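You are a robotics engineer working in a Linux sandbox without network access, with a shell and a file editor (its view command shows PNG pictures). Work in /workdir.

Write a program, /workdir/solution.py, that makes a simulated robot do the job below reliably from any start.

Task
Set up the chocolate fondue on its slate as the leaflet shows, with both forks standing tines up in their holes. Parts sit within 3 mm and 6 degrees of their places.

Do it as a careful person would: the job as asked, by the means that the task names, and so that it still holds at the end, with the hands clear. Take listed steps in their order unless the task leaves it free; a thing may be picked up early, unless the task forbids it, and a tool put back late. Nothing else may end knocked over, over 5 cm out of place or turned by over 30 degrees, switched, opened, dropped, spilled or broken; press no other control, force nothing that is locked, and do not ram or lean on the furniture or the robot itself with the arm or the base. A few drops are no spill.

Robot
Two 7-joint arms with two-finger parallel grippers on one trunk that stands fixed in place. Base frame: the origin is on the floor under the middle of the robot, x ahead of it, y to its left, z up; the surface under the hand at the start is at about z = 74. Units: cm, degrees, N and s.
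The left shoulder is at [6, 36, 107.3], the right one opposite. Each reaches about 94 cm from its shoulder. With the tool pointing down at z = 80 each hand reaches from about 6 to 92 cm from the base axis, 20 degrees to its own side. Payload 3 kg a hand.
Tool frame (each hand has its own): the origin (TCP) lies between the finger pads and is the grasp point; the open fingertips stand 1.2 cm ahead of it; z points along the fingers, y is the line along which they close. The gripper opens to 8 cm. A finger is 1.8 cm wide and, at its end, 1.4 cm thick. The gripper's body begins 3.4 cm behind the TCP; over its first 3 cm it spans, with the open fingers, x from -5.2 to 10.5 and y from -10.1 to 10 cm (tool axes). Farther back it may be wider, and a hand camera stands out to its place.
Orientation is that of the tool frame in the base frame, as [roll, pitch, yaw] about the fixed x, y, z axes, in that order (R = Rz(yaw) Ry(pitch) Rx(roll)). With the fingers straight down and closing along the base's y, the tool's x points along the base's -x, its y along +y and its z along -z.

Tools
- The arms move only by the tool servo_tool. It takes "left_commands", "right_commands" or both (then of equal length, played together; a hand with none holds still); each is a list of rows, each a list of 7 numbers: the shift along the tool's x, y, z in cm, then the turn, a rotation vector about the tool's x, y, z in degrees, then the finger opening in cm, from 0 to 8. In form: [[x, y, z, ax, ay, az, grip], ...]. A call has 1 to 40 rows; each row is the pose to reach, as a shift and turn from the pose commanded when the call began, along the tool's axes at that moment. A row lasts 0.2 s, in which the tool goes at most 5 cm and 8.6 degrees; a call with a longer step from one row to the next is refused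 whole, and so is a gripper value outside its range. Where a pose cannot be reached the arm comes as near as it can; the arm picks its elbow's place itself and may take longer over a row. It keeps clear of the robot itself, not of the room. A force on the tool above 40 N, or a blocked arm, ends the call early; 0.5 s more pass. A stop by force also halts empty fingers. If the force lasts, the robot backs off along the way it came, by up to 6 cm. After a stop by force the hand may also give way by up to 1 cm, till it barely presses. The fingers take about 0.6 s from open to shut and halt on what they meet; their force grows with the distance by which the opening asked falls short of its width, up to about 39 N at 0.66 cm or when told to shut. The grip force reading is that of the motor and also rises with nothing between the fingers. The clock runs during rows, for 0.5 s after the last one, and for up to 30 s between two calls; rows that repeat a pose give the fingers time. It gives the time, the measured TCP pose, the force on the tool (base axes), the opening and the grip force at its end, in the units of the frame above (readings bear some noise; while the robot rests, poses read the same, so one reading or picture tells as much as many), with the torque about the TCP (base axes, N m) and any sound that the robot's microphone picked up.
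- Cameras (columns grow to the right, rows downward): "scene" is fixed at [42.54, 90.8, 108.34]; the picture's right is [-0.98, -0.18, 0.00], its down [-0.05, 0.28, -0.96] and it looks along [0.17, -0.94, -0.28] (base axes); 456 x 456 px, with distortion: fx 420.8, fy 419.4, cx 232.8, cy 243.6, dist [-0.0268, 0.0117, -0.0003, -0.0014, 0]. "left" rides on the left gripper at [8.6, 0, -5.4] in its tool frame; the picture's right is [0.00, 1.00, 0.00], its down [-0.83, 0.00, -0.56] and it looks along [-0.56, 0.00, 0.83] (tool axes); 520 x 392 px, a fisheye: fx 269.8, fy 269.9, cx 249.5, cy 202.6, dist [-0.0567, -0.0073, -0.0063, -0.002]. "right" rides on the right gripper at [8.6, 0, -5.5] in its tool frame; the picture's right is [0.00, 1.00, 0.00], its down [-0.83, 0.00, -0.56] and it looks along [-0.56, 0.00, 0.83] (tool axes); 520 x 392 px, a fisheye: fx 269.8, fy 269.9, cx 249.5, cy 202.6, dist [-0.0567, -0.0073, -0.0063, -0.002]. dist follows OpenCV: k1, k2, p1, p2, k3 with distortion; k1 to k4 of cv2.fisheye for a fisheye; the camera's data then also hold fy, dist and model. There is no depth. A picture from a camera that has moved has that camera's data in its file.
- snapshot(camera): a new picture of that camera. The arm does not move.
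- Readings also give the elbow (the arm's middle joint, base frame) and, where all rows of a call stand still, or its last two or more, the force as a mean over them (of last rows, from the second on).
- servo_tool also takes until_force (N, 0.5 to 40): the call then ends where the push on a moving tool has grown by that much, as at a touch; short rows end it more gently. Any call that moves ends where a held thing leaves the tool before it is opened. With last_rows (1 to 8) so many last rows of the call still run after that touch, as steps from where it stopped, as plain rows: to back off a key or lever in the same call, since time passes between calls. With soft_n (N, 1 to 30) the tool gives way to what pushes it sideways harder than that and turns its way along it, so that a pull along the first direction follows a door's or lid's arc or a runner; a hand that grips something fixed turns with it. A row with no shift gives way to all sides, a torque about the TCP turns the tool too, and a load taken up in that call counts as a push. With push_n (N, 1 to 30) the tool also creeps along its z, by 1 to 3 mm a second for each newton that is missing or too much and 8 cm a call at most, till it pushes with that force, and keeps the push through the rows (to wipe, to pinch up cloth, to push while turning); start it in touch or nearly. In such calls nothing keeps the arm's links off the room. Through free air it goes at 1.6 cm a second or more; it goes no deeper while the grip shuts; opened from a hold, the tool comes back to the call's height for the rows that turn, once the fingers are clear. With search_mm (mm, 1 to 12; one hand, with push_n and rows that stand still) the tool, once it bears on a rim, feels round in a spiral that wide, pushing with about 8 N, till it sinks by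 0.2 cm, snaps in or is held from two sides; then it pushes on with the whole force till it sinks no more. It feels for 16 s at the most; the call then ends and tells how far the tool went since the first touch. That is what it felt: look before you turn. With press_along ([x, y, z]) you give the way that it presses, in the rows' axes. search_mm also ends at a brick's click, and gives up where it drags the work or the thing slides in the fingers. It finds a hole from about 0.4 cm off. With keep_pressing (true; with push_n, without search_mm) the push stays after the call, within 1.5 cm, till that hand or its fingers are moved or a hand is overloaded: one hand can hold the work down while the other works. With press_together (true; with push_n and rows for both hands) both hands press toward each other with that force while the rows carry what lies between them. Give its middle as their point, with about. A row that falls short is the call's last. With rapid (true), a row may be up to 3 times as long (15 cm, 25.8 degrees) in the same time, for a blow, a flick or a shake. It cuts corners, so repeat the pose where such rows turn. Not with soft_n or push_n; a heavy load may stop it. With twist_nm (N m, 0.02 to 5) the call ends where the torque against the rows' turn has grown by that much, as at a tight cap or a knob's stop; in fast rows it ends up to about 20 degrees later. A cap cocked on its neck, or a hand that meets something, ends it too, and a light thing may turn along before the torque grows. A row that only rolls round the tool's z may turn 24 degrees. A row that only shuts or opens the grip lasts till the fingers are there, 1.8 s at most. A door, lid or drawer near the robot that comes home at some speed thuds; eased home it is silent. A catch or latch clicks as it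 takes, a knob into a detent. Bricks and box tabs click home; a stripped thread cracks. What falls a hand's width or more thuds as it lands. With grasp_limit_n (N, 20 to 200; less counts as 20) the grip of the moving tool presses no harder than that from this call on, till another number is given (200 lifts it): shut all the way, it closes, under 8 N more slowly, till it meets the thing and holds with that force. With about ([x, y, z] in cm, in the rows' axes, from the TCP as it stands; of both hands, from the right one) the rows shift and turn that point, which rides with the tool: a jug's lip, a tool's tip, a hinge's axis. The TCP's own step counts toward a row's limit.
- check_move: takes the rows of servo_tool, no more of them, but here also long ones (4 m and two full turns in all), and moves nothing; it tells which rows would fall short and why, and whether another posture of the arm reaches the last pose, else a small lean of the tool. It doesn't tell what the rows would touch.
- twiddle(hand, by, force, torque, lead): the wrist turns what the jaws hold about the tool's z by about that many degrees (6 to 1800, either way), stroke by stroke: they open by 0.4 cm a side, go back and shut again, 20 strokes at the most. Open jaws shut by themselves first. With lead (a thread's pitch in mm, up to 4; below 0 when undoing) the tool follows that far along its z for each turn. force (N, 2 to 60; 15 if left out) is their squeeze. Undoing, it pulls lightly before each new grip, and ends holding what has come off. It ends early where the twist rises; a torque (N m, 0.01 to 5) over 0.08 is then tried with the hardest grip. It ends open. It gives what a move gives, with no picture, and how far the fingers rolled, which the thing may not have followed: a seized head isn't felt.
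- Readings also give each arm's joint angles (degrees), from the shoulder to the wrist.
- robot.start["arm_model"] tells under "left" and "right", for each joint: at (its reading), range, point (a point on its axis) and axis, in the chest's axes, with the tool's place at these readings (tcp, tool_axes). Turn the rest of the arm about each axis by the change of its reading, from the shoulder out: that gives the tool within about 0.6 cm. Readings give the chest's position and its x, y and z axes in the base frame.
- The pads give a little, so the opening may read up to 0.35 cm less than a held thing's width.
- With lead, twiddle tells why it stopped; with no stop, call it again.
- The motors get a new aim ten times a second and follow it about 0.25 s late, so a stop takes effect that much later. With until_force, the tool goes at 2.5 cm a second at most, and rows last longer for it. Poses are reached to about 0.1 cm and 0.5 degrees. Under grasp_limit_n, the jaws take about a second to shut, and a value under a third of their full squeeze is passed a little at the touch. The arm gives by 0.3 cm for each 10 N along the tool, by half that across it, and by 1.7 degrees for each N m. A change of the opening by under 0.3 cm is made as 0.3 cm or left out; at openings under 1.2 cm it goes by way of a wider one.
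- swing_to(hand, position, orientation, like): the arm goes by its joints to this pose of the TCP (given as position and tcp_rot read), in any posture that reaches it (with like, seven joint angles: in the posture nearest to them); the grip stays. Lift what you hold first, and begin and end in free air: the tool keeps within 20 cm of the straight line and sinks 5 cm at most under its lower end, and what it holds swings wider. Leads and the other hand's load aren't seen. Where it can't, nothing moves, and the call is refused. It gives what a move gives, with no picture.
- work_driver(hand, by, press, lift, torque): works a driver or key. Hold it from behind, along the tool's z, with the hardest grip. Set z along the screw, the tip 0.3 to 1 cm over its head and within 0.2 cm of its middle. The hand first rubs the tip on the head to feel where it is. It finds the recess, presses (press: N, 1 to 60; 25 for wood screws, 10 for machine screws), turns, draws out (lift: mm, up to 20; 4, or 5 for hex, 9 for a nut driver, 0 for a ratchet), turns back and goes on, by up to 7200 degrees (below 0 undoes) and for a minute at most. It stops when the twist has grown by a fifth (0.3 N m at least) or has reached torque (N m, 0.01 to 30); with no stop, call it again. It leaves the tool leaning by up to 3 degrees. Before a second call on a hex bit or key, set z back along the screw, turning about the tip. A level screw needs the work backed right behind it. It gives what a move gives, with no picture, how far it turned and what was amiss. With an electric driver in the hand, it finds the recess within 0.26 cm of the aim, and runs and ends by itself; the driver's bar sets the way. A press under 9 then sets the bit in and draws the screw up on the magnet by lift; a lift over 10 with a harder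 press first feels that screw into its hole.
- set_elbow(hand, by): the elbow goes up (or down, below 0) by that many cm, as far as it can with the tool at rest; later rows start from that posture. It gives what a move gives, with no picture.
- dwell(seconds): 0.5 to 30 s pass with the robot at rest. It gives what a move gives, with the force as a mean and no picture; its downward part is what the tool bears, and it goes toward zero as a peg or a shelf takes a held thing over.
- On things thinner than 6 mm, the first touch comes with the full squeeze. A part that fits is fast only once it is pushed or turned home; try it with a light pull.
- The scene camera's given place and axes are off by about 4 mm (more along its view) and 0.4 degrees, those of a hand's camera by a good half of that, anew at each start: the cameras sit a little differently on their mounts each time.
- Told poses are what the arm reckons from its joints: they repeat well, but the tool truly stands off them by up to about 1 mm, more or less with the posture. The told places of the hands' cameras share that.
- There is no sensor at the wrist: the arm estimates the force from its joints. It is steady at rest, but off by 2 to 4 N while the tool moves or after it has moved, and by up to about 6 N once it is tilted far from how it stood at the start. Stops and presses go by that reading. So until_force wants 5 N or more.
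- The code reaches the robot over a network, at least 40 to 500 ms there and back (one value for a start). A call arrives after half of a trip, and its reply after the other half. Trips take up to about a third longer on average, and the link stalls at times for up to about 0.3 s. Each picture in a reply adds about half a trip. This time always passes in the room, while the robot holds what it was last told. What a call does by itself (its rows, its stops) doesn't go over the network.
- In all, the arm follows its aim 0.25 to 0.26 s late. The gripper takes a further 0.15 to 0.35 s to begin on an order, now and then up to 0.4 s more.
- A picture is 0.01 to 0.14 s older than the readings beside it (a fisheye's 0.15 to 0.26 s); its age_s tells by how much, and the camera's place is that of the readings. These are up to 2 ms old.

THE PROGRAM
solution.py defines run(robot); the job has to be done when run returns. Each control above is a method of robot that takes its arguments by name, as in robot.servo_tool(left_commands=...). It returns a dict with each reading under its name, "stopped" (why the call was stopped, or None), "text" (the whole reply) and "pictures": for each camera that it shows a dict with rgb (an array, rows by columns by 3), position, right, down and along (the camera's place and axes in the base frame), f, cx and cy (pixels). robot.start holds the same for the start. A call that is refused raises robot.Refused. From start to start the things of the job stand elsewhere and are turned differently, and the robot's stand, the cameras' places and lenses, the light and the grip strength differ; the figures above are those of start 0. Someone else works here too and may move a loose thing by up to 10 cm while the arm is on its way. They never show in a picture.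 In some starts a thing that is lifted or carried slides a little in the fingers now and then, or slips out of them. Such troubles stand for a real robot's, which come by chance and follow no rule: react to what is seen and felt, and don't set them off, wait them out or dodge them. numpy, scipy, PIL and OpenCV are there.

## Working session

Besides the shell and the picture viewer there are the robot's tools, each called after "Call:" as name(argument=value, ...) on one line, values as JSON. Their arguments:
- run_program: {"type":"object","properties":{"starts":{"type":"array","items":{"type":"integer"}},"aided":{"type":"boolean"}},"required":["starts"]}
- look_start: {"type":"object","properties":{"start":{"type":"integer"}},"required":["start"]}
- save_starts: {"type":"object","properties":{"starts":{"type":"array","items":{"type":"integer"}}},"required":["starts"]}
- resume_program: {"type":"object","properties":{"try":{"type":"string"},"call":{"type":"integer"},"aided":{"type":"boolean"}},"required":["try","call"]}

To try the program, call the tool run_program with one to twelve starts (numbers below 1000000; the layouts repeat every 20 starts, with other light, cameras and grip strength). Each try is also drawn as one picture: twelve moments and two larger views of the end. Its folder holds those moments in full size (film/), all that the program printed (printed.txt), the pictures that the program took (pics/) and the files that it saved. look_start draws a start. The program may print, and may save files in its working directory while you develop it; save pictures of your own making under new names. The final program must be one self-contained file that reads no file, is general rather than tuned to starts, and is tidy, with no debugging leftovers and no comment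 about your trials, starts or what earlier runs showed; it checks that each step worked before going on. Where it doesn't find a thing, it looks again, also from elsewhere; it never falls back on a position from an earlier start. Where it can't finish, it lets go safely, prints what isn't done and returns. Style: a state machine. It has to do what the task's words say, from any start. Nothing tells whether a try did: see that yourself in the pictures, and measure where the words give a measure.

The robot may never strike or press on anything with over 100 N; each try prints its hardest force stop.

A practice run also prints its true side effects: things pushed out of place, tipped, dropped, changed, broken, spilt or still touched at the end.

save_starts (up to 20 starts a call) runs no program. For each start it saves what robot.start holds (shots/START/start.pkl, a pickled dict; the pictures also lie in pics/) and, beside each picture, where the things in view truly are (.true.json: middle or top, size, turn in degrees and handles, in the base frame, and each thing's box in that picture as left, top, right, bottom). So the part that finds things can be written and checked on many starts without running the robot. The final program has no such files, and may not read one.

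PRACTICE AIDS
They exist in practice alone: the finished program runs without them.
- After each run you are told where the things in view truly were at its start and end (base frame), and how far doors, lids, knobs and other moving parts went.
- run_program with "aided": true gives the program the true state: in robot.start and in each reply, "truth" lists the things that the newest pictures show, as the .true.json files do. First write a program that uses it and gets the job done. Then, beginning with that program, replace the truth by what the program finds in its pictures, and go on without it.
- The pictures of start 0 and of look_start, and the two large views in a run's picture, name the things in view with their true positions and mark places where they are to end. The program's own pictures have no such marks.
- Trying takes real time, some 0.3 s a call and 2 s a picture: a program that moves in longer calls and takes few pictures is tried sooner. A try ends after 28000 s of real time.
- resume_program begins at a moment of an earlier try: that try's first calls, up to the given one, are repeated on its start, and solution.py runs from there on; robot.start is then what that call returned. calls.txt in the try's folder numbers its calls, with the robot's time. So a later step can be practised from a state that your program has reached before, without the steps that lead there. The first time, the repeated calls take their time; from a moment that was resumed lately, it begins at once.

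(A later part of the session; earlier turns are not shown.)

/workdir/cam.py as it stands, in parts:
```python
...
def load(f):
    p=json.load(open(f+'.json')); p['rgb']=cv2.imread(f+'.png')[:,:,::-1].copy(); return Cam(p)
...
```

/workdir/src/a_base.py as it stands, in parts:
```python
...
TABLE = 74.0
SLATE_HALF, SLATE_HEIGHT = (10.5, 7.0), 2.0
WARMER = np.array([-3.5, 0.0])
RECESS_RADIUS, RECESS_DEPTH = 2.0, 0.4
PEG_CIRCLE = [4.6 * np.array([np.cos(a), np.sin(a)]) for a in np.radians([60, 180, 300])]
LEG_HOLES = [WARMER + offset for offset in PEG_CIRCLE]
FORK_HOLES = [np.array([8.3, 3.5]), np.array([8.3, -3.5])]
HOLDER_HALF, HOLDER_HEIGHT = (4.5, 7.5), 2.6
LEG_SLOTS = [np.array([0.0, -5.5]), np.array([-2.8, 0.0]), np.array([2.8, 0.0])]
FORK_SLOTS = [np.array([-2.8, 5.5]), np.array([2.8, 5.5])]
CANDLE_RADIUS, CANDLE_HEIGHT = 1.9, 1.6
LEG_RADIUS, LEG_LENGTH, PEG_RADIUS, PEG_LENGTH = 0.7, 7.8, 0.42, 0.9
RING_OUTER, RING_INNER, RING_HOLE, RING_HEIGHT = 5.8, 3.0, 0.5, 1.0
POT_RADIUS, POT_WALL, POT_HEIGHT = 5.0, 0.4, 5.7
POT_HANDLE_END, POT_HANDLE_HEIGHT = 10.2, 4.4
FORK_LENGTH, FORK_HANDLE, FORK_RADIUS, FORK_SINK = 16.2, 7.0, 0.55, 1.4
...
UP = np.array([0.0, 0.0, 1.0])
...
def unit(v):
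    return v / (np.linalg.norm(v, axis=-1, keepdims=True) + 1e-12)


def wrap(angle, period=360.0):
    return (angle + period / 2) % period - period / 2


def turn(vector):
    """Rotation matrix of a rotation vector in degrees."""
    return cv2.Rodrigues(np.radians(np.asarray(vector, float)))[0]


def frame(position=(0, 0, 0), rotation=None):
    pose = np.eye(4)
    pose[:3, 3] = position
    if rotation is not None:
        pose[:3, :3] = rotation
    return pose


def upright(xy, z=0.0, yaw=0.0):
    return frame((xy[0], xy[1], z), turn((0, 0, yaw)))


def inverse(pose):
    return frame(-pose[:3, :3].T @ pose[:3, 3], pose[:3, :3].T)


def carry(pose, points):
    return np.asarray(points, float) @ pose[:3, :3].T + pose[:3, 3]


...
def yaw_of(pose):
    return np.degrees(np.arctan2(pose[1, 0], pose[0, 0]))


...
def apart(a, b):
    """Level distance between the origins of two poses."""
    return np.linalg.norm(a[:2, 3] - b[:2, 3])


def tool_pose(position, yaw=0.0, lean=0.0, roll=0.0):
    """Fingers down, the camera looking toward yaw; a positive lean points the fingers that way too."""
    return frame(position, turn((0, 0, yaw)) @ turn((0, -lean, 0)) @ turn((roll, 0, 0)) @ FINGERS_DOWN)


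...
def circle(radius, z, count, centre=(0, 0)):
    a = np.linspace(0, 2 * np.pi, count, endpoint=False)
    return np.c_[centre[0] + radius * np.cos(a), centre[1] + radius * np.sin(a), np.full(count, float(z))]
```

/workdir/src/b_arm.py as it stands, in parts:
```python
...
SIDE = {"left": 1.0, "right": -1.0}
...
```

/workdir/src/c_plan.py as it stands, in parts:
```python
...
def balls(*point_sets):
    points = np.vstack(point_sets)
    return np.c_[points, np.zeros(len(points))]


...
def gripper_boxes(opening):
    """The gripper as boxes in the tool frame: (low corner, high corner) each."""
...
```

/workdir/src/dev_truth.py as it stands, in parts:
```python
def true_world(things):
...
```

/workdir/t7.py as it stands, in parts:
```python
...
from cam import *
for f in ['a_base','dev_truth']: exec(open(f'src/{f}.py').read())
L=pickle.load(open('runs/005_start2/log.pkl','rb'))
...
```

View /workdir/tmp/a.png

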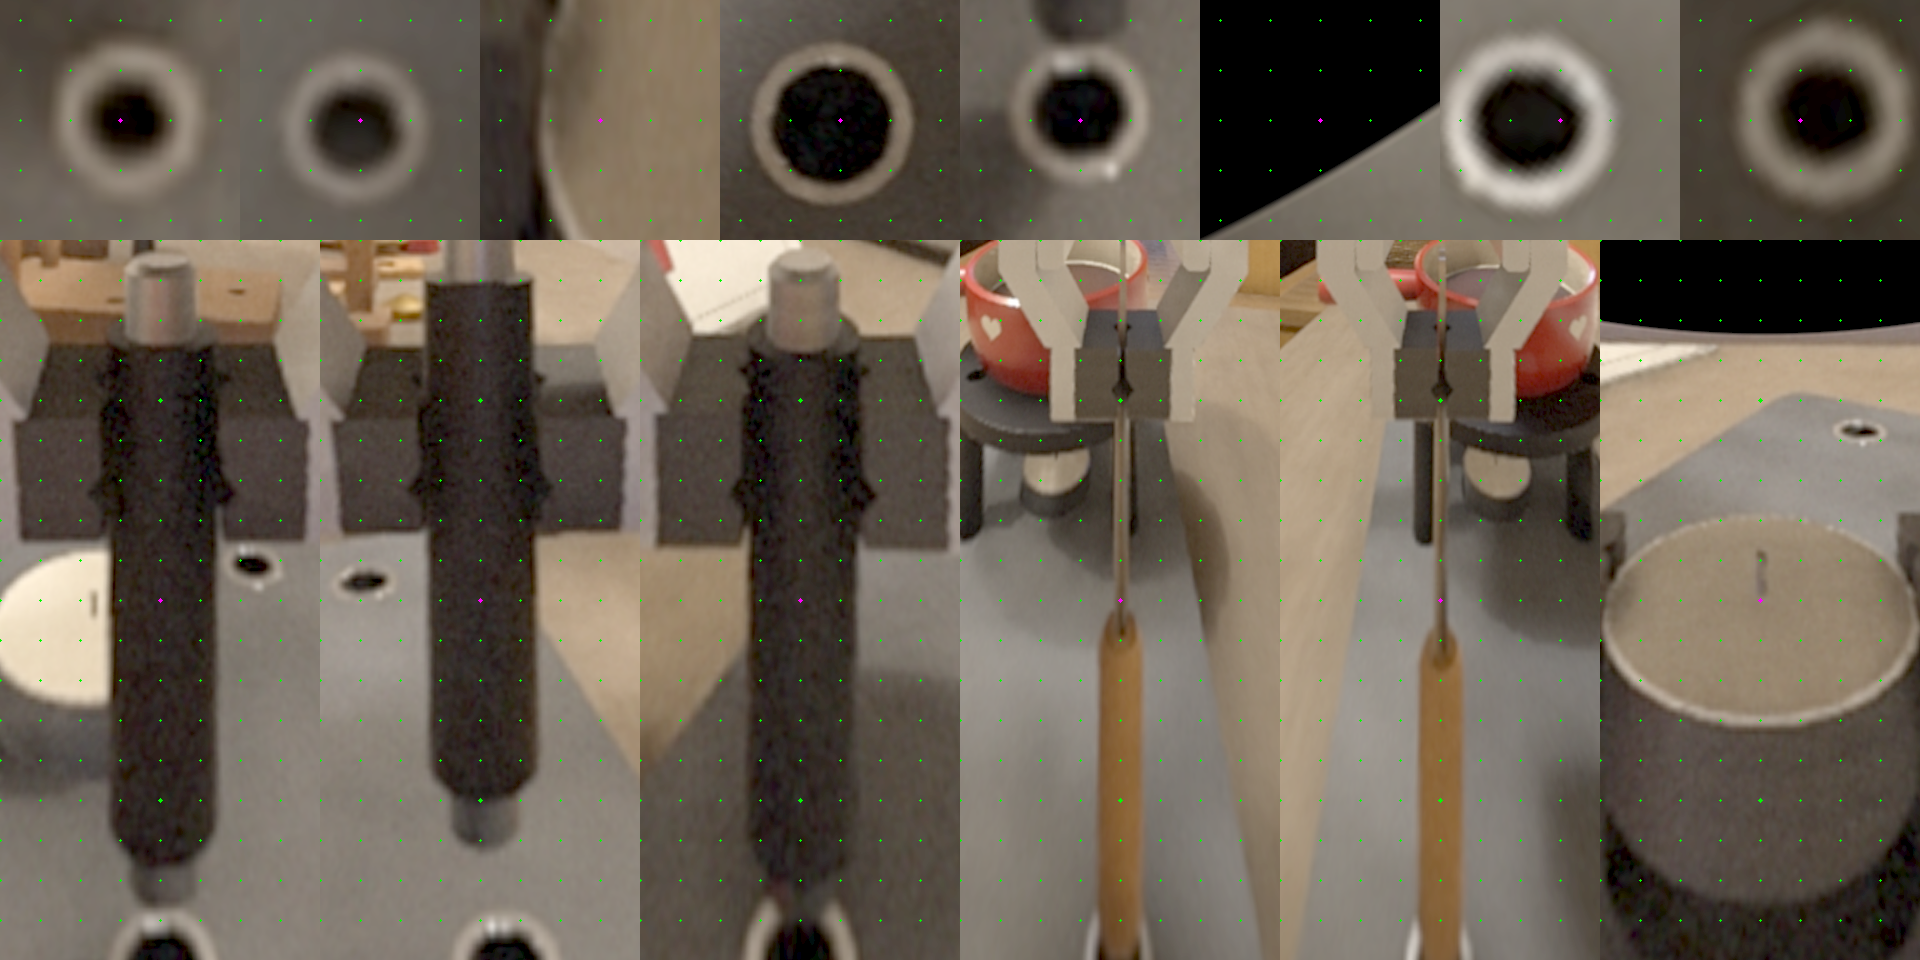

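```bash
cd /workdir; sed -i 's/RECESS_RADIUS, RECESS_DEPTH = 2.0, 0.4/RECESS_RADIUS, RECESS_DEPTH = 2.0, 0.6/; s/^FORK_HOLES = .*/&\nLEG_BUSH, FORK_BUSH = (0.46, 0.68), (0.59, 0.80)/' src/a_base.py
cat > src/d_view.py <<'E'
# ---------------------------------------------------------------------------------------------- outlines
# An outline is an array with a row per edge point: place (3), tangent (3, the thing's inside on its left),
# the change of colour expected from inside to outside (3, zeros for any change) and a weight.

ANY = (0.0, 0.0, 0.0)
BRIGHTER, DARKER = (0.58, 0.58, 0.58), (-0.58, -0.58, -0.58)
LESS_RED, LESS_BROWN = (-0.8, 0.8, 0.0), (-1.0, 0.0, 1.0)


def edge_rows(points, tangents, change, weight):
    return np.c_[points, np.broadcast_to(tangents, points.shape), np.tile((*change, weight), (len(points), 1))]


def rim(radius, z, count, change=ANY, weight=1.0, centre=(0, 0)):
    points = circle(radius, z, count, centre)
    return edge_rows(points, np.cross(UP, unit(points - (*centre, z))), change, weight)


def segment(start, end, count, change=ANY, weight=1.0):
    return edge_rows(np.linspace(start, end, count), unit(np.subtract(end, start, dtype=float)), change, weight)


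def flanks(start, end, radii, eye, count, change=ANY, weight=1.0):
    """The two sides of a round rod as they are seen from the eye."""
    start, end = np.array(start, float), np.array(end, float)
    axis = unit(end - start)
    toward = eye - start - ((eye - start) @ axis) * axis
    sine = min(np.mean(radii) / np.linalg.norm(toward), 0.9)
    sides = [sine * unit(toward) + sign * np.sqrt(1 - sine ** 2) * np.cross(axis, unit(toward)) for sign in (1, -1)]
    return np.vstack([segment(start + radii[0] * sides[0], end + radii[1] * sides[0], count, change, weight),
                      segment(end + radii[1] * sides[1], start + radii[0] * sides[1], count, change, weight)])


def rectangle(half, z, weight=1.0):
    corners = np.array([(1, -1, 0), (1, 1, 0), (-1, 1, 0), (-1, -1, 0)]) * (*half, 0) + UP * z
    return np.vstack([segment(a + unit(b - a), b - unit(b - a), int(np.linalg.norm(b - a) * 1.2), ANY, weight)
                      for a, b in zip(corners, np.roll(corners, -1, axis=0))])


def outline(kind, eye):
    """The edges of a thing in its own frame, for an eye at the given place in that frame."""
    if kind == "slate":
        rows = [rectangle(SLATE_HALF, SLATE_HEIGHT, 0.5)]
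        for holes, (inner, outer) in ((LEG_HOLES, LEG_BUSH), (FORK_HOLES, FORK_BUSH)):
            for hole in holes:
                rows += [rim(inner, SLATE_HEIGHT, 14, BRIGHTER, 1.0, hole), rim(outer, SLATE_HEIGHT, 14, DARKER, 0.8, hole)]
    elif kind == "holder":
        rows = [rectangle(HOLDER_HALF, HOLDER_HEIGHT)]
        for slots, bush in ((LEG_SLOTS, LEG_BUSH), (FORK_SLOTS, FORK_BUSH)):
            rows += [rim(bush[0], HOLDER_HEIGHT, 10, BRIGHTER, 1.0, slot) for slot in slots]
    elif kind == "candle":
        rows = [rim(CANDLE_RADIUS, CANDLE_HEIGHT, 40, DARKER), rim(CANDLE_RADIUS, 0, 24, ANY, 0.3)]
    elif kind == "ring":
        rows = [rim(RING_OUTER, RING_HEIGHT, 60), rim(RING_INNER, RING_HEIGHT, 36),
                rim(RING_OUTER, 0, 48, BRIGHTER, 0.6), rim(RING_INNER, 0, 24, DARKER, 0.6)]
        rows += [rim(RING_HOLE, RING_HEIGHT, 14, ANY, 1.0, hole) for hole in PEG_CIRCLE]
    elif kind == "pot":
        top = rim(POT_RADIUS - 0.08, POT_HEIGHT - 0.03, 72, LESS_RED)
        far_side = np.einsum("ij,ij->i", top[:, :2], eye[:2] - top[:, :2]) < 0
        rows = [top[far_side], rim(POT_RADIUS - POT_WALL, POT_HEIGHT, 60, np.negative(LESS_RED)),
                flanks((0, 0, 3.2), (0, 0, 5.3), (POT_RADIUS, POT_RADIUS), eye, 4, LESS_RED),
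                flanks((0, -6.0, POT_HANDLE_HEIGHT), (0, -9.7, POT_HANDLE_HEIGHT), (0.8, 0.93), eye, 12, LESS_RED)]
    elif kind == "leg":
        low, high, hexagon = PEG_LENGTH, LEG_LENGTH - PEG_LENGTH, 0.95 * LEG_RADIUS
        rows = [flanks((0, 0, low + 0.2), (0, 0, high - 0.2), (hexagon, hexagon), eye, 12, BRIGHTER, 0.6),
                flanks((0, 0, high + 0.3), (0, 0, LEG_LENGTH - 0.15), (PEG_RADIUS, PEG_RADIUS), eye, 3, ANY, 0.6),
                rim(hexagon, low, 20, BRIGHTER), rim(PEG_RADIUS, high, 16, DARKER),
                rim(PEG_RADIUS - 0.05, LEG_LENGTH, 12, ANY, 0.5), rim(PEG_RADIUS - 0.03, 0.03, 12, ANY, 0.5)]
    else:
        top = rim(FORK_RADIUS - 0.05, FORK_HANDLE, 20, LESS_BROWN)
        rows = [flanks((0, 0, 0.2), (0, 0, FORK_HANDLE - 0.2), (FORK_RADIUS, FORK_RADIUS), eye, 14, LESS_BROWN),
                rim(FORK_RADIUS - 0.04, 0.03, 24, LESS_BROWN), top[top[:, :2] @ eye[:2] < 0],
                flanks((0, 0, FORK_HANDLE + 1), (0, 0, FORK_LENGTH - 3), (0.13, 0.13), eye, 6, ANY, 0.4)]
    return np.vstack(rows)


TUBES = {
    "candle": [(0, CANDLE_RADIUS, 0, CANDLE_HEIGHT)],
    "leg": [(0, 0.95 * LEG_RADIUS, PEG_LENGTH, LEG_LENGTH - PEG_LENGTH), (0, PEG_RADIUS, 0, LEG_LENGTH)],
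    "ring": [(RING_INNER, RING_OUTER, 0, RING_HEIGHT)],
    "pot": [(POT_RADIUS - POT_WALL, POT_RADIUS, 2.0, POT_HEIGHT), (0, 4.6, 0.8, 3.0)],
    "fork": [(0, FORK_RADIUS, 0, FORK_HANDLE), (0, 0.13, FORK_HANDLE, FORK_LENGTH)],
}
BOXES = {
    "slate": [((-SLATE_HALF[0], -SLATE_HALF[1], 0), (*SLATE_HALF, SLATE_HEIGHT))],
    "holder": [((-HOLDER_HALF[0], -HOLDER_HALF[1], 0), (*HOLDER_HALF, HOLDER_HEIGHT))],
    "pot": [((-0.65, -POT_HANDLE_END, POT_HANDLE_HEIGHT - 0.55), (0.65, -POT_RADIUS, POT_HANDLE_HEIGHT + 0.55))],
}


def blocked(points, eye, boxes=(), tubes=(), grow=0.0):
    """Which lines of sight from the points to the eye pass through the boxes or upright tubes."""
    way = eye - points
    way[np.abs(way) < 1e-6] = 1e-6
    first = 0.12 / np.linalg.norm(way, axis=1)
    hit = np.zeros(len(points), bool)
    for low, high in boxes:
        a, b = (np.subtract(low, grow) - points) / way, (np.add(high, grow) - points) / way
        hit |= np.maximum(np.minimum(a, b).max(axis=1), first) < np.minimum(np.maximum(a, b).min(axis=1), 1)
    for inner, outer, low, high in tubes:
        a, b = (low - grow - points[:, 2]) / way[:, 2], (high + grow - points[:, 2]) / way[:, 2]
        square = (way[:, :2] ** 2).sum(axis=1)
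        nearest = -(points[:, :2] * way[:, :2]).sum(axis=1) / square
        miss = ((points[:, :2] + nearest[:, None] * way[:, :2]) ** 2).sum(axis=1)
        half = np.sqrt(np.maximum((outer + grow) ** 2 - miss, 0) / square)
        enter = np.maximum(np.maximum(np.minimum(a, b), nearest - half), first)
        leave = np.minimum(np.minimum(np.maximum(a, b), nearest + half), 1)
        widest = miss + square * np.maximum((enter - nearest) ** 2, (leave - nearest) ** 2)
        hit |= (enter < leave) & (widest > max(inner - grow, 0) ** 2)
    return hit


def hidden(points, eye, things, grow):
    hit = np.zeros(len(points), bool)
    for kind, pose in things:
        back = inverse(pose)
        hit |= blocked(carry(back, points), carry(back, eye), BOXES.get(kind, ()), TUBES.get(kind, ()), grow)
    return hit


# ---------------------------------------------------------------------------------------------- pictures


class View:
    """A picture of a hand's fisheye camera, with the camera's pose corrected by the calibrated mount."""

    def __init__(self, picture, tool, opening, mount):
        self.told = frame(picture["position"], np.c_[picture["right"], picture["down"], picture["along"]])
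        self.pose = self.told @ mount
        self.tool, self.opening = tool, opening
        self.focal = np.array([picture["f"], picture["fy"]])
        self.centre = np.array([picture["cx"], picture["cy"]])
        self.distortion = np.r_[np.asarray(picture["dist"])[3::-1], 1.0]
        self.rgb = cv2.GaussianBlur(np.asarray(picture["rgb"], np.float32), (0, 0), 0.6)

    @property
    def eye(self):
        return self.pose[:3, 3]

    def project(self, points):
        local = (points - self.eye) @ self.pose[:3, :3]
        radius = np.hypot(local[..., 0], local[..., 1]) + 1e-9
        angle = np.arctan2(radius, local[..., 2])
        bent = angle * np.polyval(self.distortion, np.minimum(angle, 1.3) ** 2)
        return local[..., :2] * (bent / radius)[..., None] * self.focal + self.centre

    def sample(self, pixels, image=None):
        image = self.rgb if image is None else image
        flat = pixels.reshape(len(pixels), -1, 2).astype(np.float32)
        values = cv2.remap(image, flat[..., 0], flat[..., 1], cv2.INTER_LINEAR, borderMode=cv2.BORDER_REPLICATE)
        return values.reshape(*pixels.shape[:-1], -1)

    def shows(self, points):
        """Which points lie in the picture and aren't behind the gripper."""
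        pixels = self.project(points)
        size = np.array(self.rgb.shape[1::-1])
        inside = np.all((pixels > 3) & (pixels < size - 4), axis=1)
        inside &= np.linalg.norm((pixels - self.centre) / self.focal, axis=1) < 0.95
        boxes, back = gripper_boxes(self.opening), inverse(self.tool)
        return inside & ~blocked(carry(back, points), carry(back, self.eye), [boxes[0], *boxes[5:]], grow=0.06)

    def visible_edges(self, pieces, pose, others):
        """Edge rows, in the frame of pose, of the pieces (kind, pose in that frame) that nothing hides."""
        rows = []
        for kind, offset in pieces:
            edges = outline(kind, carry(inverse(pose @ offset), self.eye))
            rows.append(np.c_[carry(offset, edges[:, :3]), edges[:, 3:6] @ offset[:3, :3].T, edges[:, 6:]])
        rows = np.vstack(rows)
        points = carry(pose, rows[:, :3])
        own = [(kind, pose @ offset) for kind, offset in pieces]
        keep = self.shows(points) & (points[:, 2] > TABLE - 0.3)
        return rows[keep & ~hidden(points, self.eye, own, -0.035) & ~hidden(points, self.eye, others, 0.08)]

    def normals(self, rows, pose):
        pixels = self.project(carry(pose, rows[:, :3]))
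        along = unit(self.project(carry(pose, rows[:, :3] + 0.02 * rows[:, 3:6])) - pixels)
        return pixels, np.c_[-along[:, 1], along[:, 0]]

    def match(self, rows, pose, reach):
        """For each edge row: the picture's nearest fitting edge, its normal and how distinct it is (0 to 1)."""
        pixels, normals = self.normals(rows, pose)
        steps = np.arange(-reach - 1, reach + 1.01, 0.5)
        line = pixels[:, None] + steps[:, None] * normals[:, None]
        along = 0.8 * normals[:, None, ::-1] * (1, -1)
        colours = sum(self.sample(line + k * along) for k in (-1, 0, 1)) / 3
        slope = (colours[:, 2:] - colours[:, :-2]) / (colours.mean(axis=1, keepdims=True) + 20)
        strength = contrast(slope, rows[:, None, 6:9])
        offsets = steps[1:-1]
        peaks = (strength[:, 1:-1] >= strength[:, :-2]) & (strength[:, 1:-1] > strength[:, 2:])
        rank = np.sqrt(strength[:, 1:-1]) * peaks * np.exp(-0.5 * (offsets[1:-1] / reach) ** 2)
        index, best = np.arange(len(rows)), rank.argmax(axis=1) + 1
        before, peak, after = (strength[index, best + k] for k in (-1, 0, 1))
        found = offsets[best] + 0.25 * np.clip((before - after) / (before - 2 * peak + after - 1e-9), -1, 1)
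        distinct = np.clip((peak - 0.025) / 0.05, 0, 1) * (rank.max(axis=1) > 0)
        return pixels + found[:, None] * normals, normals, distinct

    def best_offset(self, rows, pose, offsets):
        """Of the given small offsets of the pose, the one that lays the rows best on the picture's edges."""
        smooth = np.log(cv2.GaussianBlur(self.rgb, (0, 0), 1.0) + 20)
        slope_x, slope_y = (cv2.Sobel(smooth, cv2.CV_32F, *order, scale=1 / 8) for order in ((1, 0), (0, 1)))
        _, normals = self.normals(rows, pose)
        pixels = self.project(np.einsum("kij,nj->kni", pose @ offsets, np.c_[rows[:, :3], np.ones(len(rows))])[..., :3])
        x, y = self.sample(pixels, slope_x), self.sample(pixels, slope_y)
        across = contrast(x * normals[:, :1] + y * normals[:, 1:], rows[:, 6:9])
        lengthwise = contrast(x * normals[:, 1:] - y * normals[:, :1], np.zeros(3))
        edge = np.maximum(across - lengthwise, 0)
        return offsets[np.argmax(edge / (edge + 0.06) @ rows[:, 9])]


def contrast(slope, change):
    expected = np.maximum((slope * change).sum(axis=-1), 0)
    return np.where(np.any(change, axis=-1), expected, np.linalg.norm(slope, axis=-1))


# ---------------------------------------------------------------------------------------------- fitting

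ON_TABLE = (1.0, 1.0, 0.0, 0.0, 0.0, 10.0)


def offset_pose(values):
    return frame(values[:3], turn(values[3:]))


@dataclass
class Fit:
    pose: np.ndarray
    support: float = 0.0
    seen: int = 0

    def holds(self, support, seen=12):
        return self.support >= support and self.seen >= seen


def grid_offsets(shift, angle, step):
    """Level shifts and turns about the upright, the smallest first."""
    shifts = np.arange(-round(shift / step), round(shift / step) + 1) * step
    angles = np.linspace(-angle, angle, 2 * int(np.ceil(angle / (9 * step))) + 1)
    grid = sorted(((x, y, a) for x in shifts for y in shifts for a in angles), key=lambda g: np.hypot(*g[:2]))
    return np.array([upright(g[:2], 0, g[2]) for g in grid])


def fit(views, pieces, guess, freedom=ON_TABLE, others=(), search=None):
    """Fits the outline of rigidly joined pieces to the pictures.

    freedom is the spread expected in x, y, z and in the turns about them, in the frame of the guess; 0 fixes one.
    search is the range (cm, degrees) that is combed first. The result tells what share of the outline was found.
    """
    start = guess
    if search:
        rows = views[0].visible_edges(pieces, guess, others)
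        if len(rows) < 8:
            return Fit(guess)
        step = max(np.linalg.norm(guess[:3, 3] - views[0].eye) / 130, search[0] / 9)
        start = guess @ views[0].best_offset(rows, guess, grid_offsets(*search, step))
    freedom = np.array(freedom, float)
    basis = np.diag(freedom)[freedom > 0]
    state = np.zeros(len(basis))
    for reach in (4.0, 3.0, 2.0, 1.5):
        pose = start @ offset_pose(state @ basis)
        sights = [(view, rows, *view.match(rows, pose, reach)) for view in views
                  for rows in [view.visible_edges(pieces, pose, others)] if len(rows)]
        if sum(len(sight[1]) for sight in sights) < 8:
            return Fit(guess)
        weights = np.concatenate([rows[:, 9] for _, rows, *_ in sights])
        distinct = np.concatenate([sight[4] for sight in sights])

        def misses(values):
            trial = start @ offset_pose(values @ basis)
            return np.concatenate([((view.project(carry(trial, rows[:, :3])) - found) * normals).sum(axis=1)
                                   for view, rows, found, normals, _ in sights])

        miss = misses(state)
        slopes = np.array([misses(state + 0.01 * e) - miss for e in np.eye(len(basis))]).T / 0.01
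        change = np.zeros(len(basis))
        for _ in range(6):
            trust = weights * distinct / (1 + ((miss + slopes @ change) / (0.4 * reach)) ** 2) ** 2
            change = -np.linalg.solve(slopes.T * trust @ slopes + np.eye(len(basis)), slopes.T * trust @ miss + state)
        state = state + change
    support = weights @ (distinct * (np.abs(misses(state)) < 0.9)) / weights.sum()
    return Fit(start @ offset_pose(state @ basis), support, len(weights))


def calibrate(views, slate, others):
    """The camera mount's error and the slate's pose, from pictures of the slate under different wrist turns."""
    pieces = [("slate", np.eye(4))]
    sights = []
    for view in views:
        own = fit([view], pieces, slate, (0.5, 0.5, 0.3, 0.5, 0.5, 2.0), others, search=(0.9, 3))
        if own.holds(0.5, 60):
            rows = view.visible_edges(pieces, own.pose, others)
            sights.append((view, rows, *view.match(rows, own.pose, 1.5)))
    if len(sights) < 3:
        return None

    def misses(values):
        pose = slate @ upright(values[6:8], 0, values[8])
        result = [values[:6] / (0.25, 0.25, 0.25, 0.3, 0.3, 0.3) * 0.5]
        for view, rows, found, normals, distinct in sights:
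            view.pose = view.told @ offset_pose(values[:6])
            miss = ((view.project(carry(pose, rows[:, :3])) - found) * normals).sum(axis=1)
            result.append(miss * np.sqrt(distinct * rows[:, 9]))
        return np.concatenate(result)

    values = least_squares(misses, np.zeros(9), loss="soft_l1", f_scale=0.4).x
    return offset_pose(values[:6]), slate @ upright(values[6:8], 0, values[8])


E
cat > dv.py <<'E'
import json,pickle,time,os
for f in ['a_base','b_arm','c_plan','d_view','e_find','dev_truth']:
    if os.path.exists(f'src/{f}.py'): exec(open(f'src/{f}.py').read())
np.set_printoptions(precision=2,suppress=True,linewidth=200)
I=np.eye(4)
def V(e,mount=I): return View(e['pic'],e['pose'],e['width'],mount)
def TW(e): t=e['truth']; return true_world(t['things'] if isinstance(t,dict) else t)
def overlay(view,pieces,pose,others=(),size=360,label=''):
    rows=view.visible_edges(pieces,pose,others)
    if len(rows)==0: return np.zeros((size,size,3),np.uint8)
    px,n=view.normals(rows,pose); f,_,d=view.match(rows,pose,2.)
    c=(px.max(0)+px.min(0))/2; sc=size/(np.ptp(px,axis=0).max()+24)
    M=np.array([[-sc,0,size/2+sc*c[0]],[0,-sc,size/2+sc*c[1]]])
    im=cv2.warpAffine((255*(view.rgb/255)**.6).astype(np.uint8),M,(size,size),flags=cv2.INTER_CUBIC)[:,:,::-1].copy()
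    for p,q,dd in zip(px,f,d):
        a=tuple(((M@[*p,1])*16).astype(int).tolist()); ok=dd>.5 and np.linalg.norm(p-q)<.9
        cv2.circle(im,a,20,(0,255,0) if ok else (0,0,255),-1,cv2.LINE_AA,4)
    cv2.putText(im,label,(3,14),0,.45,(255,255,0),1); return im
def sheet(ims,cols,f='tmp/a.png'):
    ims=list(ims)
    while len(ims)%cols: ims.append(np.zeros_like(ims[0]))
    cv2.imwrite(f,np.vstack([np.hstack(ims[r:r+cols]) for r in range(0,len(ims),cols)]))
def pv(P): 
    return np.r_[P[:3,3],Rotation.from_matrix(P[:3,:3]).as_rotvec(degrees=True)]
E
cat > t8.py <<'E'
exec(open('dv.py').read())
L=pickle.load(open('runs/005_start2/log.pkl','rb'))
S=upright((65,.8),74,-79); M={}
for h in SIDE:
    vs=[V(e) for e in L if e['tag']=='cal' and e['hand']==h]; t=time.time()
    M[h],S2=calibrate(vs,S,[]); print(h,pv(M[h]),pv(S2),time.time()-t)
    for e in L:
        if e['tag']=='cal' and e['hand']==h:
            f=fit([V(e,M[h])],[('slate',I)],S2); print('  ',pv(inverse(S2)@f.pose),f.support,f.seen)
L4=pickle.load(open('runs/004_start2/log.pkl','rb'))
vs=[View(r['pictures'][c],frame(l['left_position'],Rotation.from_euler('xyz',l['left_tcp_rot'],degrees=True).as_matrix()),8,I) for t,c,r,l in L4 if t=='cal']
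for sub in (vs,vs[:3],vs[1:4]):
    m,S3=calibrate(sub,S,[]); print(pv(m),pv(S3))
ims=[]
for k,e in enumerate(L):
    if e['tag'] not in('hover','over'): continue
    w=TW(e); v=V(e,M[e['hand']]); kind=e['kind']
    if e['tag']=='hover':
        if kind in('leg','fork'):
            H=w['holder']; pieces=[('holder',I)]+[(q,upright(s,z)) for q,sl,z in(('leg',LEG_SLOTS,1.7),('fork',FORK_SLOTS,1.2)) for s in sl if any(apart(p,H@upright(s))<1 for p in w[q])]; T=H
        else: pieces=[(kind,I)]; T=w[kind]
        t=time.time(); f=fit([v],pieces,T@upright((.4,-.3),0,2),search=(1.2,6)); 
        print(k,'hover',kind,pv(inverse(T)@f.pose),round(f.support,2),f.seen,round(time.time()-t,2))
    else:
        G=e['pose']@inverse(e['grasp']); pieces=[(kind,I)]
        f=fit([v],pieces,G,(.2,.2,.2,1,1,0 if kind in('leg','fork','candle') else 3)); print(k,'held',kind,pv(inverse(G)@f.pose),round(f.support,2),f.seen)
    ims.append(overlay(v,pieces,f.pose,label=f'{k}',size=300))
sheet(ims,6)
E
python3 t8.py
```

```text
left [ 0.   -0.01  0.18  0.    0.02  0.  ] [ 64.97   0.71  74.     0.     0.   -79.12] 0.1459827423095703
   [0.01 0.01 0.   0.   0.   0.14] 0.8695586718699176 222
   [-0.02  0.02  0.    0.    0.    0.07] 0.9032226577936537 222
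   [ 0.01  0.    0.    0.    0.   -0.  ] 0.9752386076525309 222
right [ 0.07 -0.03  0.64 -0.15 -0.14 -0.11] [ 65.12   0.77  74.     0.     0.   -79.23] 0.12347006797790527
   [-0.01  0.01  0.    0.    0.    0.03] 0.9404313896676748 222
   [ 0.   -0.01  0.    0.    0.    0.04] 0.9165373787854968 222
   [-0.01 -0.    0.    0.    0.   -0.  ] 0.9375100575449947 222
[-0.    0.01  0.22  0.07 -0.03  0.04] [ 64.97   0.72  74.     0.     0.   -79.18]
[ 0.01  0.02  0.21  0.08 -0.03  0.02] [ 64.98   0.72  74.     0.     0.   -79.14]
[-0.03  0.03  0.21  0.12  0.06 -0.01] [ 64.96   0.72  74.     0.     0.   -79.1 ]
8 hover candle [-0.03 -0.12  0.    0.    0.    1.9 ] 0.52 52 0.09
11 held candle [-0.03  0.07  0.27 -0.53 -0.29 -0.  ] 0.78 43
13 hover leg [ 0.08 -0.01  0.    0.    0.   -0.36] 0.84 233 0.17
16 held leg [ 0.02 -0.02  0.05  0.18 -0.05  0.  ] 0.74 63
18 hover leg [ 0.06  0.04  0.    0.    0.   -0.43] 0.87 221 0.23
21 held leg [ 0.08  0.05  0.03  0.2  -0.28  0.  ] 0.89 63
23 hover leg [ 0.07  0.01  0.    0.    0.   -0.43] 0.81 193 0.23
26 held leg [ 0.   -0.05  0.06 -0.07  0.05 -0.  ] 0.32 59
28 hover ring [-0.06  0.12  0.    0.    0.    0.34] 0.89 159 0.18
31 held ring [ 0.05  0.07 -0.17 -0.    0.06  0.18] 0.82 123
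33 hover pot [ 0.    0.06  0.    0.    0.   -0.82] 0.59 126 0.15
36 held pot [-0.16 -0.01 -0.15  0.32 -0.04  1.72] 0.47 105
38 hover fork [-0.02  0.14  0.    0.    0.   -0.39] 0.73 181 0.09
41 held fork [-0.12  0.03 -0.05  0.23 -0.05 -0.  ] 0.78 56
43 hover fork [ 0.01  0.18  0.    0.    0.   -0.5 ] 0.84 144 0.07
46 held fork [-0.03  0.04 -0.11  0.34  0.29  0.  ] 0.8 58
```

View /workdir/tmp/a.png

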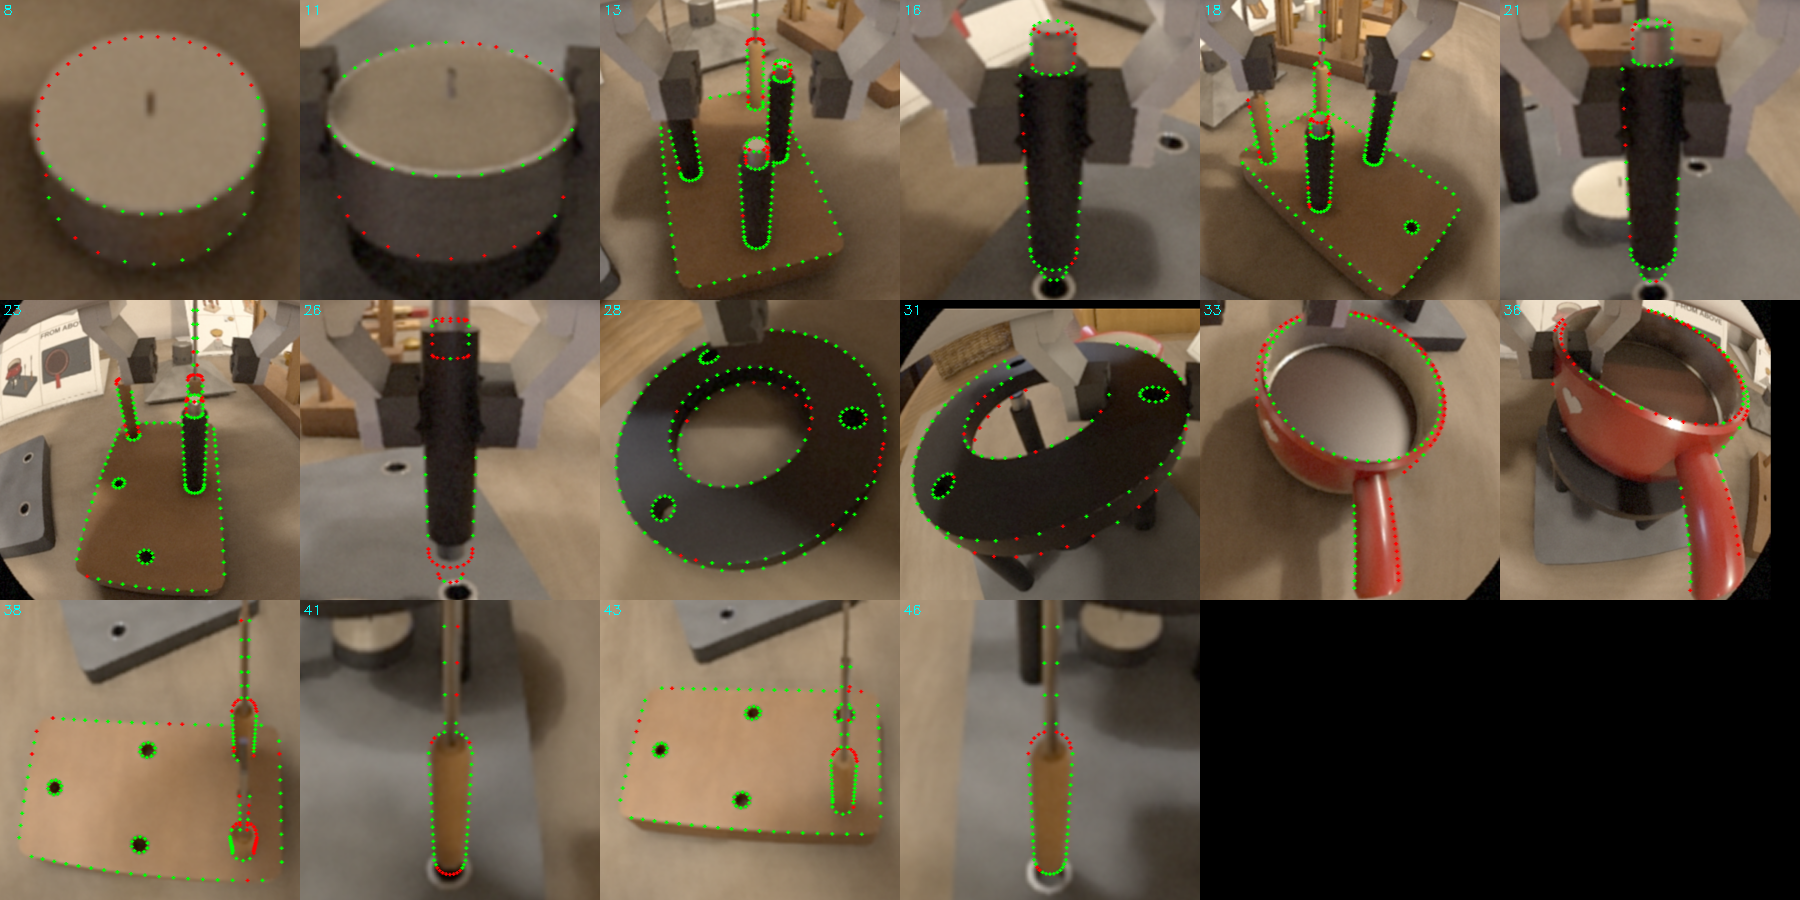

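```bash
cd /workdir; cat > src/e_find.py <<'E'
# ---------------------------------------------------------------------------------------------- finding

CELL = 0.25
MAP_X, MAP_Y = np.meshgrid(np.arange(30, 104, CELL), np.arange(-62, 54, CELL), indexing="ij")


def ramp(values, low, high):
    return np.clip((values - low) / (high - low), 0, 1)


class TableMap:
    """A picture laid out on the table as seen from above, its colours taken relative to the table's."""

    def __init__(self, view):
        self.view = view
        self.layers = {}
        self.table = np.zeros(3)
        *colours, shown = self.layer(0.0)
        work_area = shown & (np.abs(MAP_X - 63) < 17) & (np.abs(MAP_Y) < 28)
        self.table = np.array([np.median(c[work_area]) for c in colours])
        self.layers = {}

    def layer(self, height):
        """Warmth (red against blue), redness (red against green), light, and which cells the picture shows."""
        if height not in self.layers:
            points = np.dstack([MAP_X, MAP_Y, np.full(MAP_X.shape, TABLE + height)])
            red, green, blue = np.moveaxis(np.log(self.view.sample(self.view.project(points)) + 4), 2, 0)
            colours = np.array([red - blue, red - green, (red + green + blue) / 3]) - self.table[:, None, None]
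            self.layers[height] = (*colours, self.view.shows(points.reshape(-1, 3)).reshape(MAP_X.shape))
        return self.layers[height]

    def evidence(self, kind, height):
        """How much each cell's colour is that of the kind of thing, from 0 to 1."""
        warmth, redness, light, shown = self.layer(height)
        grey = ramp(-warmth, 0.12, 0.28)
        if kind == "slate":
            value = grey * ramp(-light, -0.7, -0.5)
        elif kind == "holder":
            value = ramp(warmth, 0.12, 0.27) * ramp(-redness, -0.5, -0.35)
        elif kind == "ring":
            value = np.maximum(grey * ramp(-light, -0.6, -0.3), ramp(-light, 0.7, 1.1) * ramp(-warmth, -0.1, 0.05))
        elif kind == "pot":
            value = ramp(redness, 0.25, 0.5)
        elif kind == "candle":
            value = ramp(-warmth, 0.02, 0.18) * ramp(light - cv2.blur(light, (33, 33)), 0.15, 0.5)
        elif kind == "leg":
            value = ramp(cv2.blur(light, (21, 21)) - light, 0.15, 0.6)
        else:
            value = ramp(warmth - cv2.blur(warmth, (15, 15)), 0.08, 0.3)
        return (value * shown).astype(np.float32)

    def seeds(self, kind, height, shape, yaws, count):
        """Likely places and turns of a thing that covers the shape (a function of x and y) at the height."""
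        evidence = self.evidence(kind, height)
        x, y = np.meshgrid(*[np.arange(-14.5, 14.6, CELL)] * 2, indexing="ij")
        scores = []
        for yaw in yaws:
            c, s = np.cos(np.radians(yaw)), np.sin(np.radians(yaw))
            inside = shape(c * x + s * y, c * y - s * x).astype(np.uint8)
            border = cv2.dilate(inside, cv2.getStructuringElement(cv2.MORPH_ELLIPSE, (11, 11))) - inside
            kernel = (inside / inside.sum() - 0.7 * border / border.sum()).astype(np.float32)
            scores.append(cv2.filter2D(evidence, -1, kernel, borderType=cv2.BORDER_CONSTANT))
        best, best_yaw = np.max(scores, axis=0), np.argmax(scores, axis=0)
        for _ in range(count):
            cell = np.unravel_index(best.argmax(), best.shape)
            if best[cell] < 0.2:
                return
            yield upright((MAP_X[cell], MAP_Y[cell]), TABLE, yaws[best_yaw[cell]]), best[cell]
            best[np.hypot(MAP_X - MAP_X[cell], MAP_Y - MAP_Y[cell]) < 4] = 0


def block(half):
    return lambda x, y: (np.abs(x) < half[0]) & (np.abs(y) < half[1])


def band(inner, outer):
    return lambda x, y: (np.hypot(x, y) >= inner) & (np.hypot(x, y) < outer)


def pot_shape(x, y):
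    return band(POT_RADIUS - 0.5, POT_RADIUS + 0.1)(x, y) | block((0.9, 2.5))(x, y + 7.6)


# For each kind: height and shape of its top, the turns to match its colours at, further turns to fit its outline at.
PATTERNS = {
    "slate": (SLATE_HEIGHT, block(SLATE_HALF), range(0, 180, 6), (0, 180)),
    "holder": (HOLDER_HEIGHT, block(HOLDER_HALF), range(0, 180, 6), (0, 180)),
    "ring": (RING_HEIGHT, band(RING_INNER, RING_OUTER), (0,), range(0, 120, 12)),
    "pot": (POT_HEIGHT - 0.4, pot_shape, range(0, 360, 8), (0,)),
    "candle": (CANDLE_HEIGHT, band(0, CANDLE_RADIUS), (0,), (0,)),
}


def find(table_map, pieces, others):
    """The best fit, and its merit, of a thing (the first of the pieces) that stands on the table."""
    kind = pieces[0][0]
    height, shape, yaws, turns = PATTERNS[kind]
    best, best_merit = None, 0.0
    for seed, colour in table_map.seeds(kind, height, shape, yaws, 3):
        if colour + 1 < best_merit:
            break
        for angle in turns:
            search = (0.6, 0) if kind in ("ring", "candle") else (1.2, 6)
            found = fit([table_map.view], pieces, seed @ upright((0, 0), 0, angle), others=others, search=search)
            if found.holds(0.4, 25) and colour + found.support > best_merit:
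                best, best_merit = found, colour + found.support
    return best, best_merit


def clutter(table_map, things):
    """Obstacles for whatever else stands behind and to the right of the kit, as balls.

    Wooden things are taken as tall. Pale ones, such as the leaflets, are taken to lean back from their foot.
    """
    warmth, _, light, shown = table_map.layer(0.0)
    warmth = cv2.blur(warmth, (3, 3))
    points = np.c_[MAP_X.ravel(), MAP_Y.ravel(), np.full(MAP_X.size, TABLE)]
    known = hidden(points, table_map.view.eye, things, 1.0).reshape(MAP_X.shape)
    slate = next(pose for kind, pose in things if kind == "slate")
    free = shown & ~known & (MAP_X > 55)

    def patches(mask):
        mask = cv2.morphologyEx((mask & free).astype(np.uint8), cv2.MORPH_OPEN, np.ones((5, 5), np.uint8))
        filled = np.zeros_like(mask)
        for contour in cv2.findContours(mask, cv2.RETR_EXTERNAL, cv2.CHAIN_APPROX_SIMPLE)[0]:
            if cv2.contourArea(contour) * CELL ** 2 > 25:
                cv2.drawContours(filled, [contour], -1, 1, -1)
        return filled

    pale = patches((warmth < -0.12) & (light > -0.5) & (MAP_X > slate[0, 3]))
    behind = np.maximum.accumulate(pale, axis=0)
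    heights = np.minimum(2.05 * CELL * np.cumsum(behind, axis=0) + 0.5 * behind, 27)
    heights = np.maximum(heights, 15.5 * patches((warmth > 0.2) & (MAP_Y < slate[1, 3] - 15)))
    x, y, heights = (a[::6, ::6].ravel() for a in (MAP_X, MAP_Y, heights))
    return np.c_[x, y, TABLE + heights - 0.5, np.full(len(x), 0.5)][heights > 0]


E
cat > t9.py <<'E'
exec(open('dv.py').read())
HP=[('holder',I)]+[('leg',upright(s,1.7)) for s in LEG_SLOTS]+[('fork',upright(s,1.2)) for s in FORK_SLOTS]
ims=[]
for i in range(20):
    th={}
    for cam in ['scene','left','right']:
        for t in json.load(open(f'shots/{i}/pics/000_{cam}.true.json'))['things']: th[(t['name'],tuple(t['centre']))]=t
    w=true_world(th.values()); s=pickle.load(open(f'shots/{i}/start.pkl','rb')); out=[]; t=time.time()
    maps=[TableMap(View(s['pictures'][h],tool_pose(s[h+'_position']),8,I)) for h in SIDE]
    for k in ('slate','holder','pot','ring','candle'):
        o=k[:2]
        for m in maps:
            f,mer=find(m,HP if k=='holder' else [(k,I)],[])
            if f is None: o+=' --'; continue
            d=apart(f.pose,w[k]); a=wrap(yaw_of(f.pose)-yaw_of(w[k]),{'ring':120,'candle':1e-3}.get(k,360))
            o+=f" {mer:.1f}"+(f"[X{d:.0f},{a:.0f}]" if d>1.3 or abs(a)>5 else '')
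        out.append(o)
    print(i,' | '.join(out),round(time.time()-t,1))
    if i in(2,8,15,19):
        things=[(k,w[k]) for k in('slate','holder','pot','ring','candle')]+[(k,p) for k in('leg','fork') for p in w[k]]
        for m in maps:
            c=clutter(m,things); P=np.dstack([MAP_X,MAP_Y,np.full(MAP_X.shape,TABLE)]); im=m.view.sample(m.view.project(P)).astype(np.uint8)[:,:,::-1].copy()
            for b in c: cv2.circle(im,(int((b[1]+62)/CELL),int((b[0]-30)/CELL)),1,(255,int((b[2]-74)*9),0),-1)
            ims.append(im[::-1,::-1])
sheet(ims,4)
E
python3 t9.py
```

```text
0 sl 1.5 1.6 | ho 1.4 1.6 | po 1.3 0.9[X1,-112] | ri 1.7 1.5 | ca 1.9 1.9 3.4
1 sl 1.9 1.5 | ho 1.6 1.5 | po 1.2 0.9 | ri 1.7 1.7 | ca 1.9 1.9 3.1
2 sl 1.6 1.3 | ho -- 1.6 | po 1.3 0.9 | ri -- 1.7 | ca -- 1.9 3.7
3 sl 1.5 1.6 | ho 1.4 1.5 | po 1.0 0.8[X1,77] | ri 1.6 1.5 | ca 1.6 1.9 3.2
4 sl 1.9 1.5 | ho 1.5 1.5 | po 1.2 0.9 | ri 1.6 1.7 | ca 2.0 1.9 3.1
5 sl 1.4 1.5 | ho -- 1.5 | po 1.0 0.8[X0,80] | ri 1.7 1.5 | ca 1.9 1.9 3.3
6 sl 1.2 1.4 | ho 1.1 1.4 | po 0.8 -- | ri 1.1 1.5 | ca 1.9 1.9 3.5
7 sl 1.6 1.6 | ho 1.5 1.5 | po 1.2 0.8[X1,-179] | ri 1.7 -- | ca 2.0 -- 3.4
8 sl 1.6 1.6 | ho 1.1[X33,169] 1.6 | po 1.3 0.9 | ri 1.8 1.7 | ca 1.9 1.9 3.1
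9 sl 1.4 1.6 | ho 1.1 1.5 | po 1.1 0.8[X1,-149] | ri 1.7 -- | ca 1.9 1.9 3.5
10 sl 1.5 1.5 | ho 1.4 1.6 | po 1.1 1.0 | ri 1.8 1.8 | ca 1.9 1.9 3.3
11 sl 1.5 1.6 | ho 1.1[X3,180] 1.6 | po 1.1 1.0 | ri 1.7 1.5 | ca 1.9 1.9 3.2
12 sl 1.6 1.6 | ho 1.1[X1,-0] 1.5 | po 1.1 -- | ri 1.7 1.8 | ca 1.9 1.9 3.0
13 sl 1.9 1.5 | ho 1.5 1.6 | po 1.3 -- | ri 1.7 -- | ca 1.9 1.1[X52,0] 3.3
14 sl 1.7 1.7 | ho 1.5 1.6 | po 1.2 0.9[X0,74] | ri 1.8 1.7 | ca 1.7 1.9 2.8
15 sl 1.8 1.5 | ho 1.5 1.6 | po 1.1 0.8[X1,-98] | ri 1.8 1.8 | ca 1.9 1.9 2.8
16 sl 1.5 1.5 | ho 1.1[X3,180] 1.6 | po 0.9 1.0[X1,4] | ri 1.6 1.8 | ca 1.9 1.9 3.1
17 sl 1.5 1.6 | ho 1.5 1.5 | po 1.2 0.8[X1,165] | ri 1.6 -- | ca 1.9 2.0 3.3
18 sl 1.5 1.4 | ho 1.5 1.7 | po 0.9 -- | ri 1.6 1.7 | ca 1.6 1.9 3.2
19 sl 1.5 1.6 | ho -- 1.6 | po 1.0 1.0 | ri 1.7 -- | ca 1.9 1.9 3.5
```

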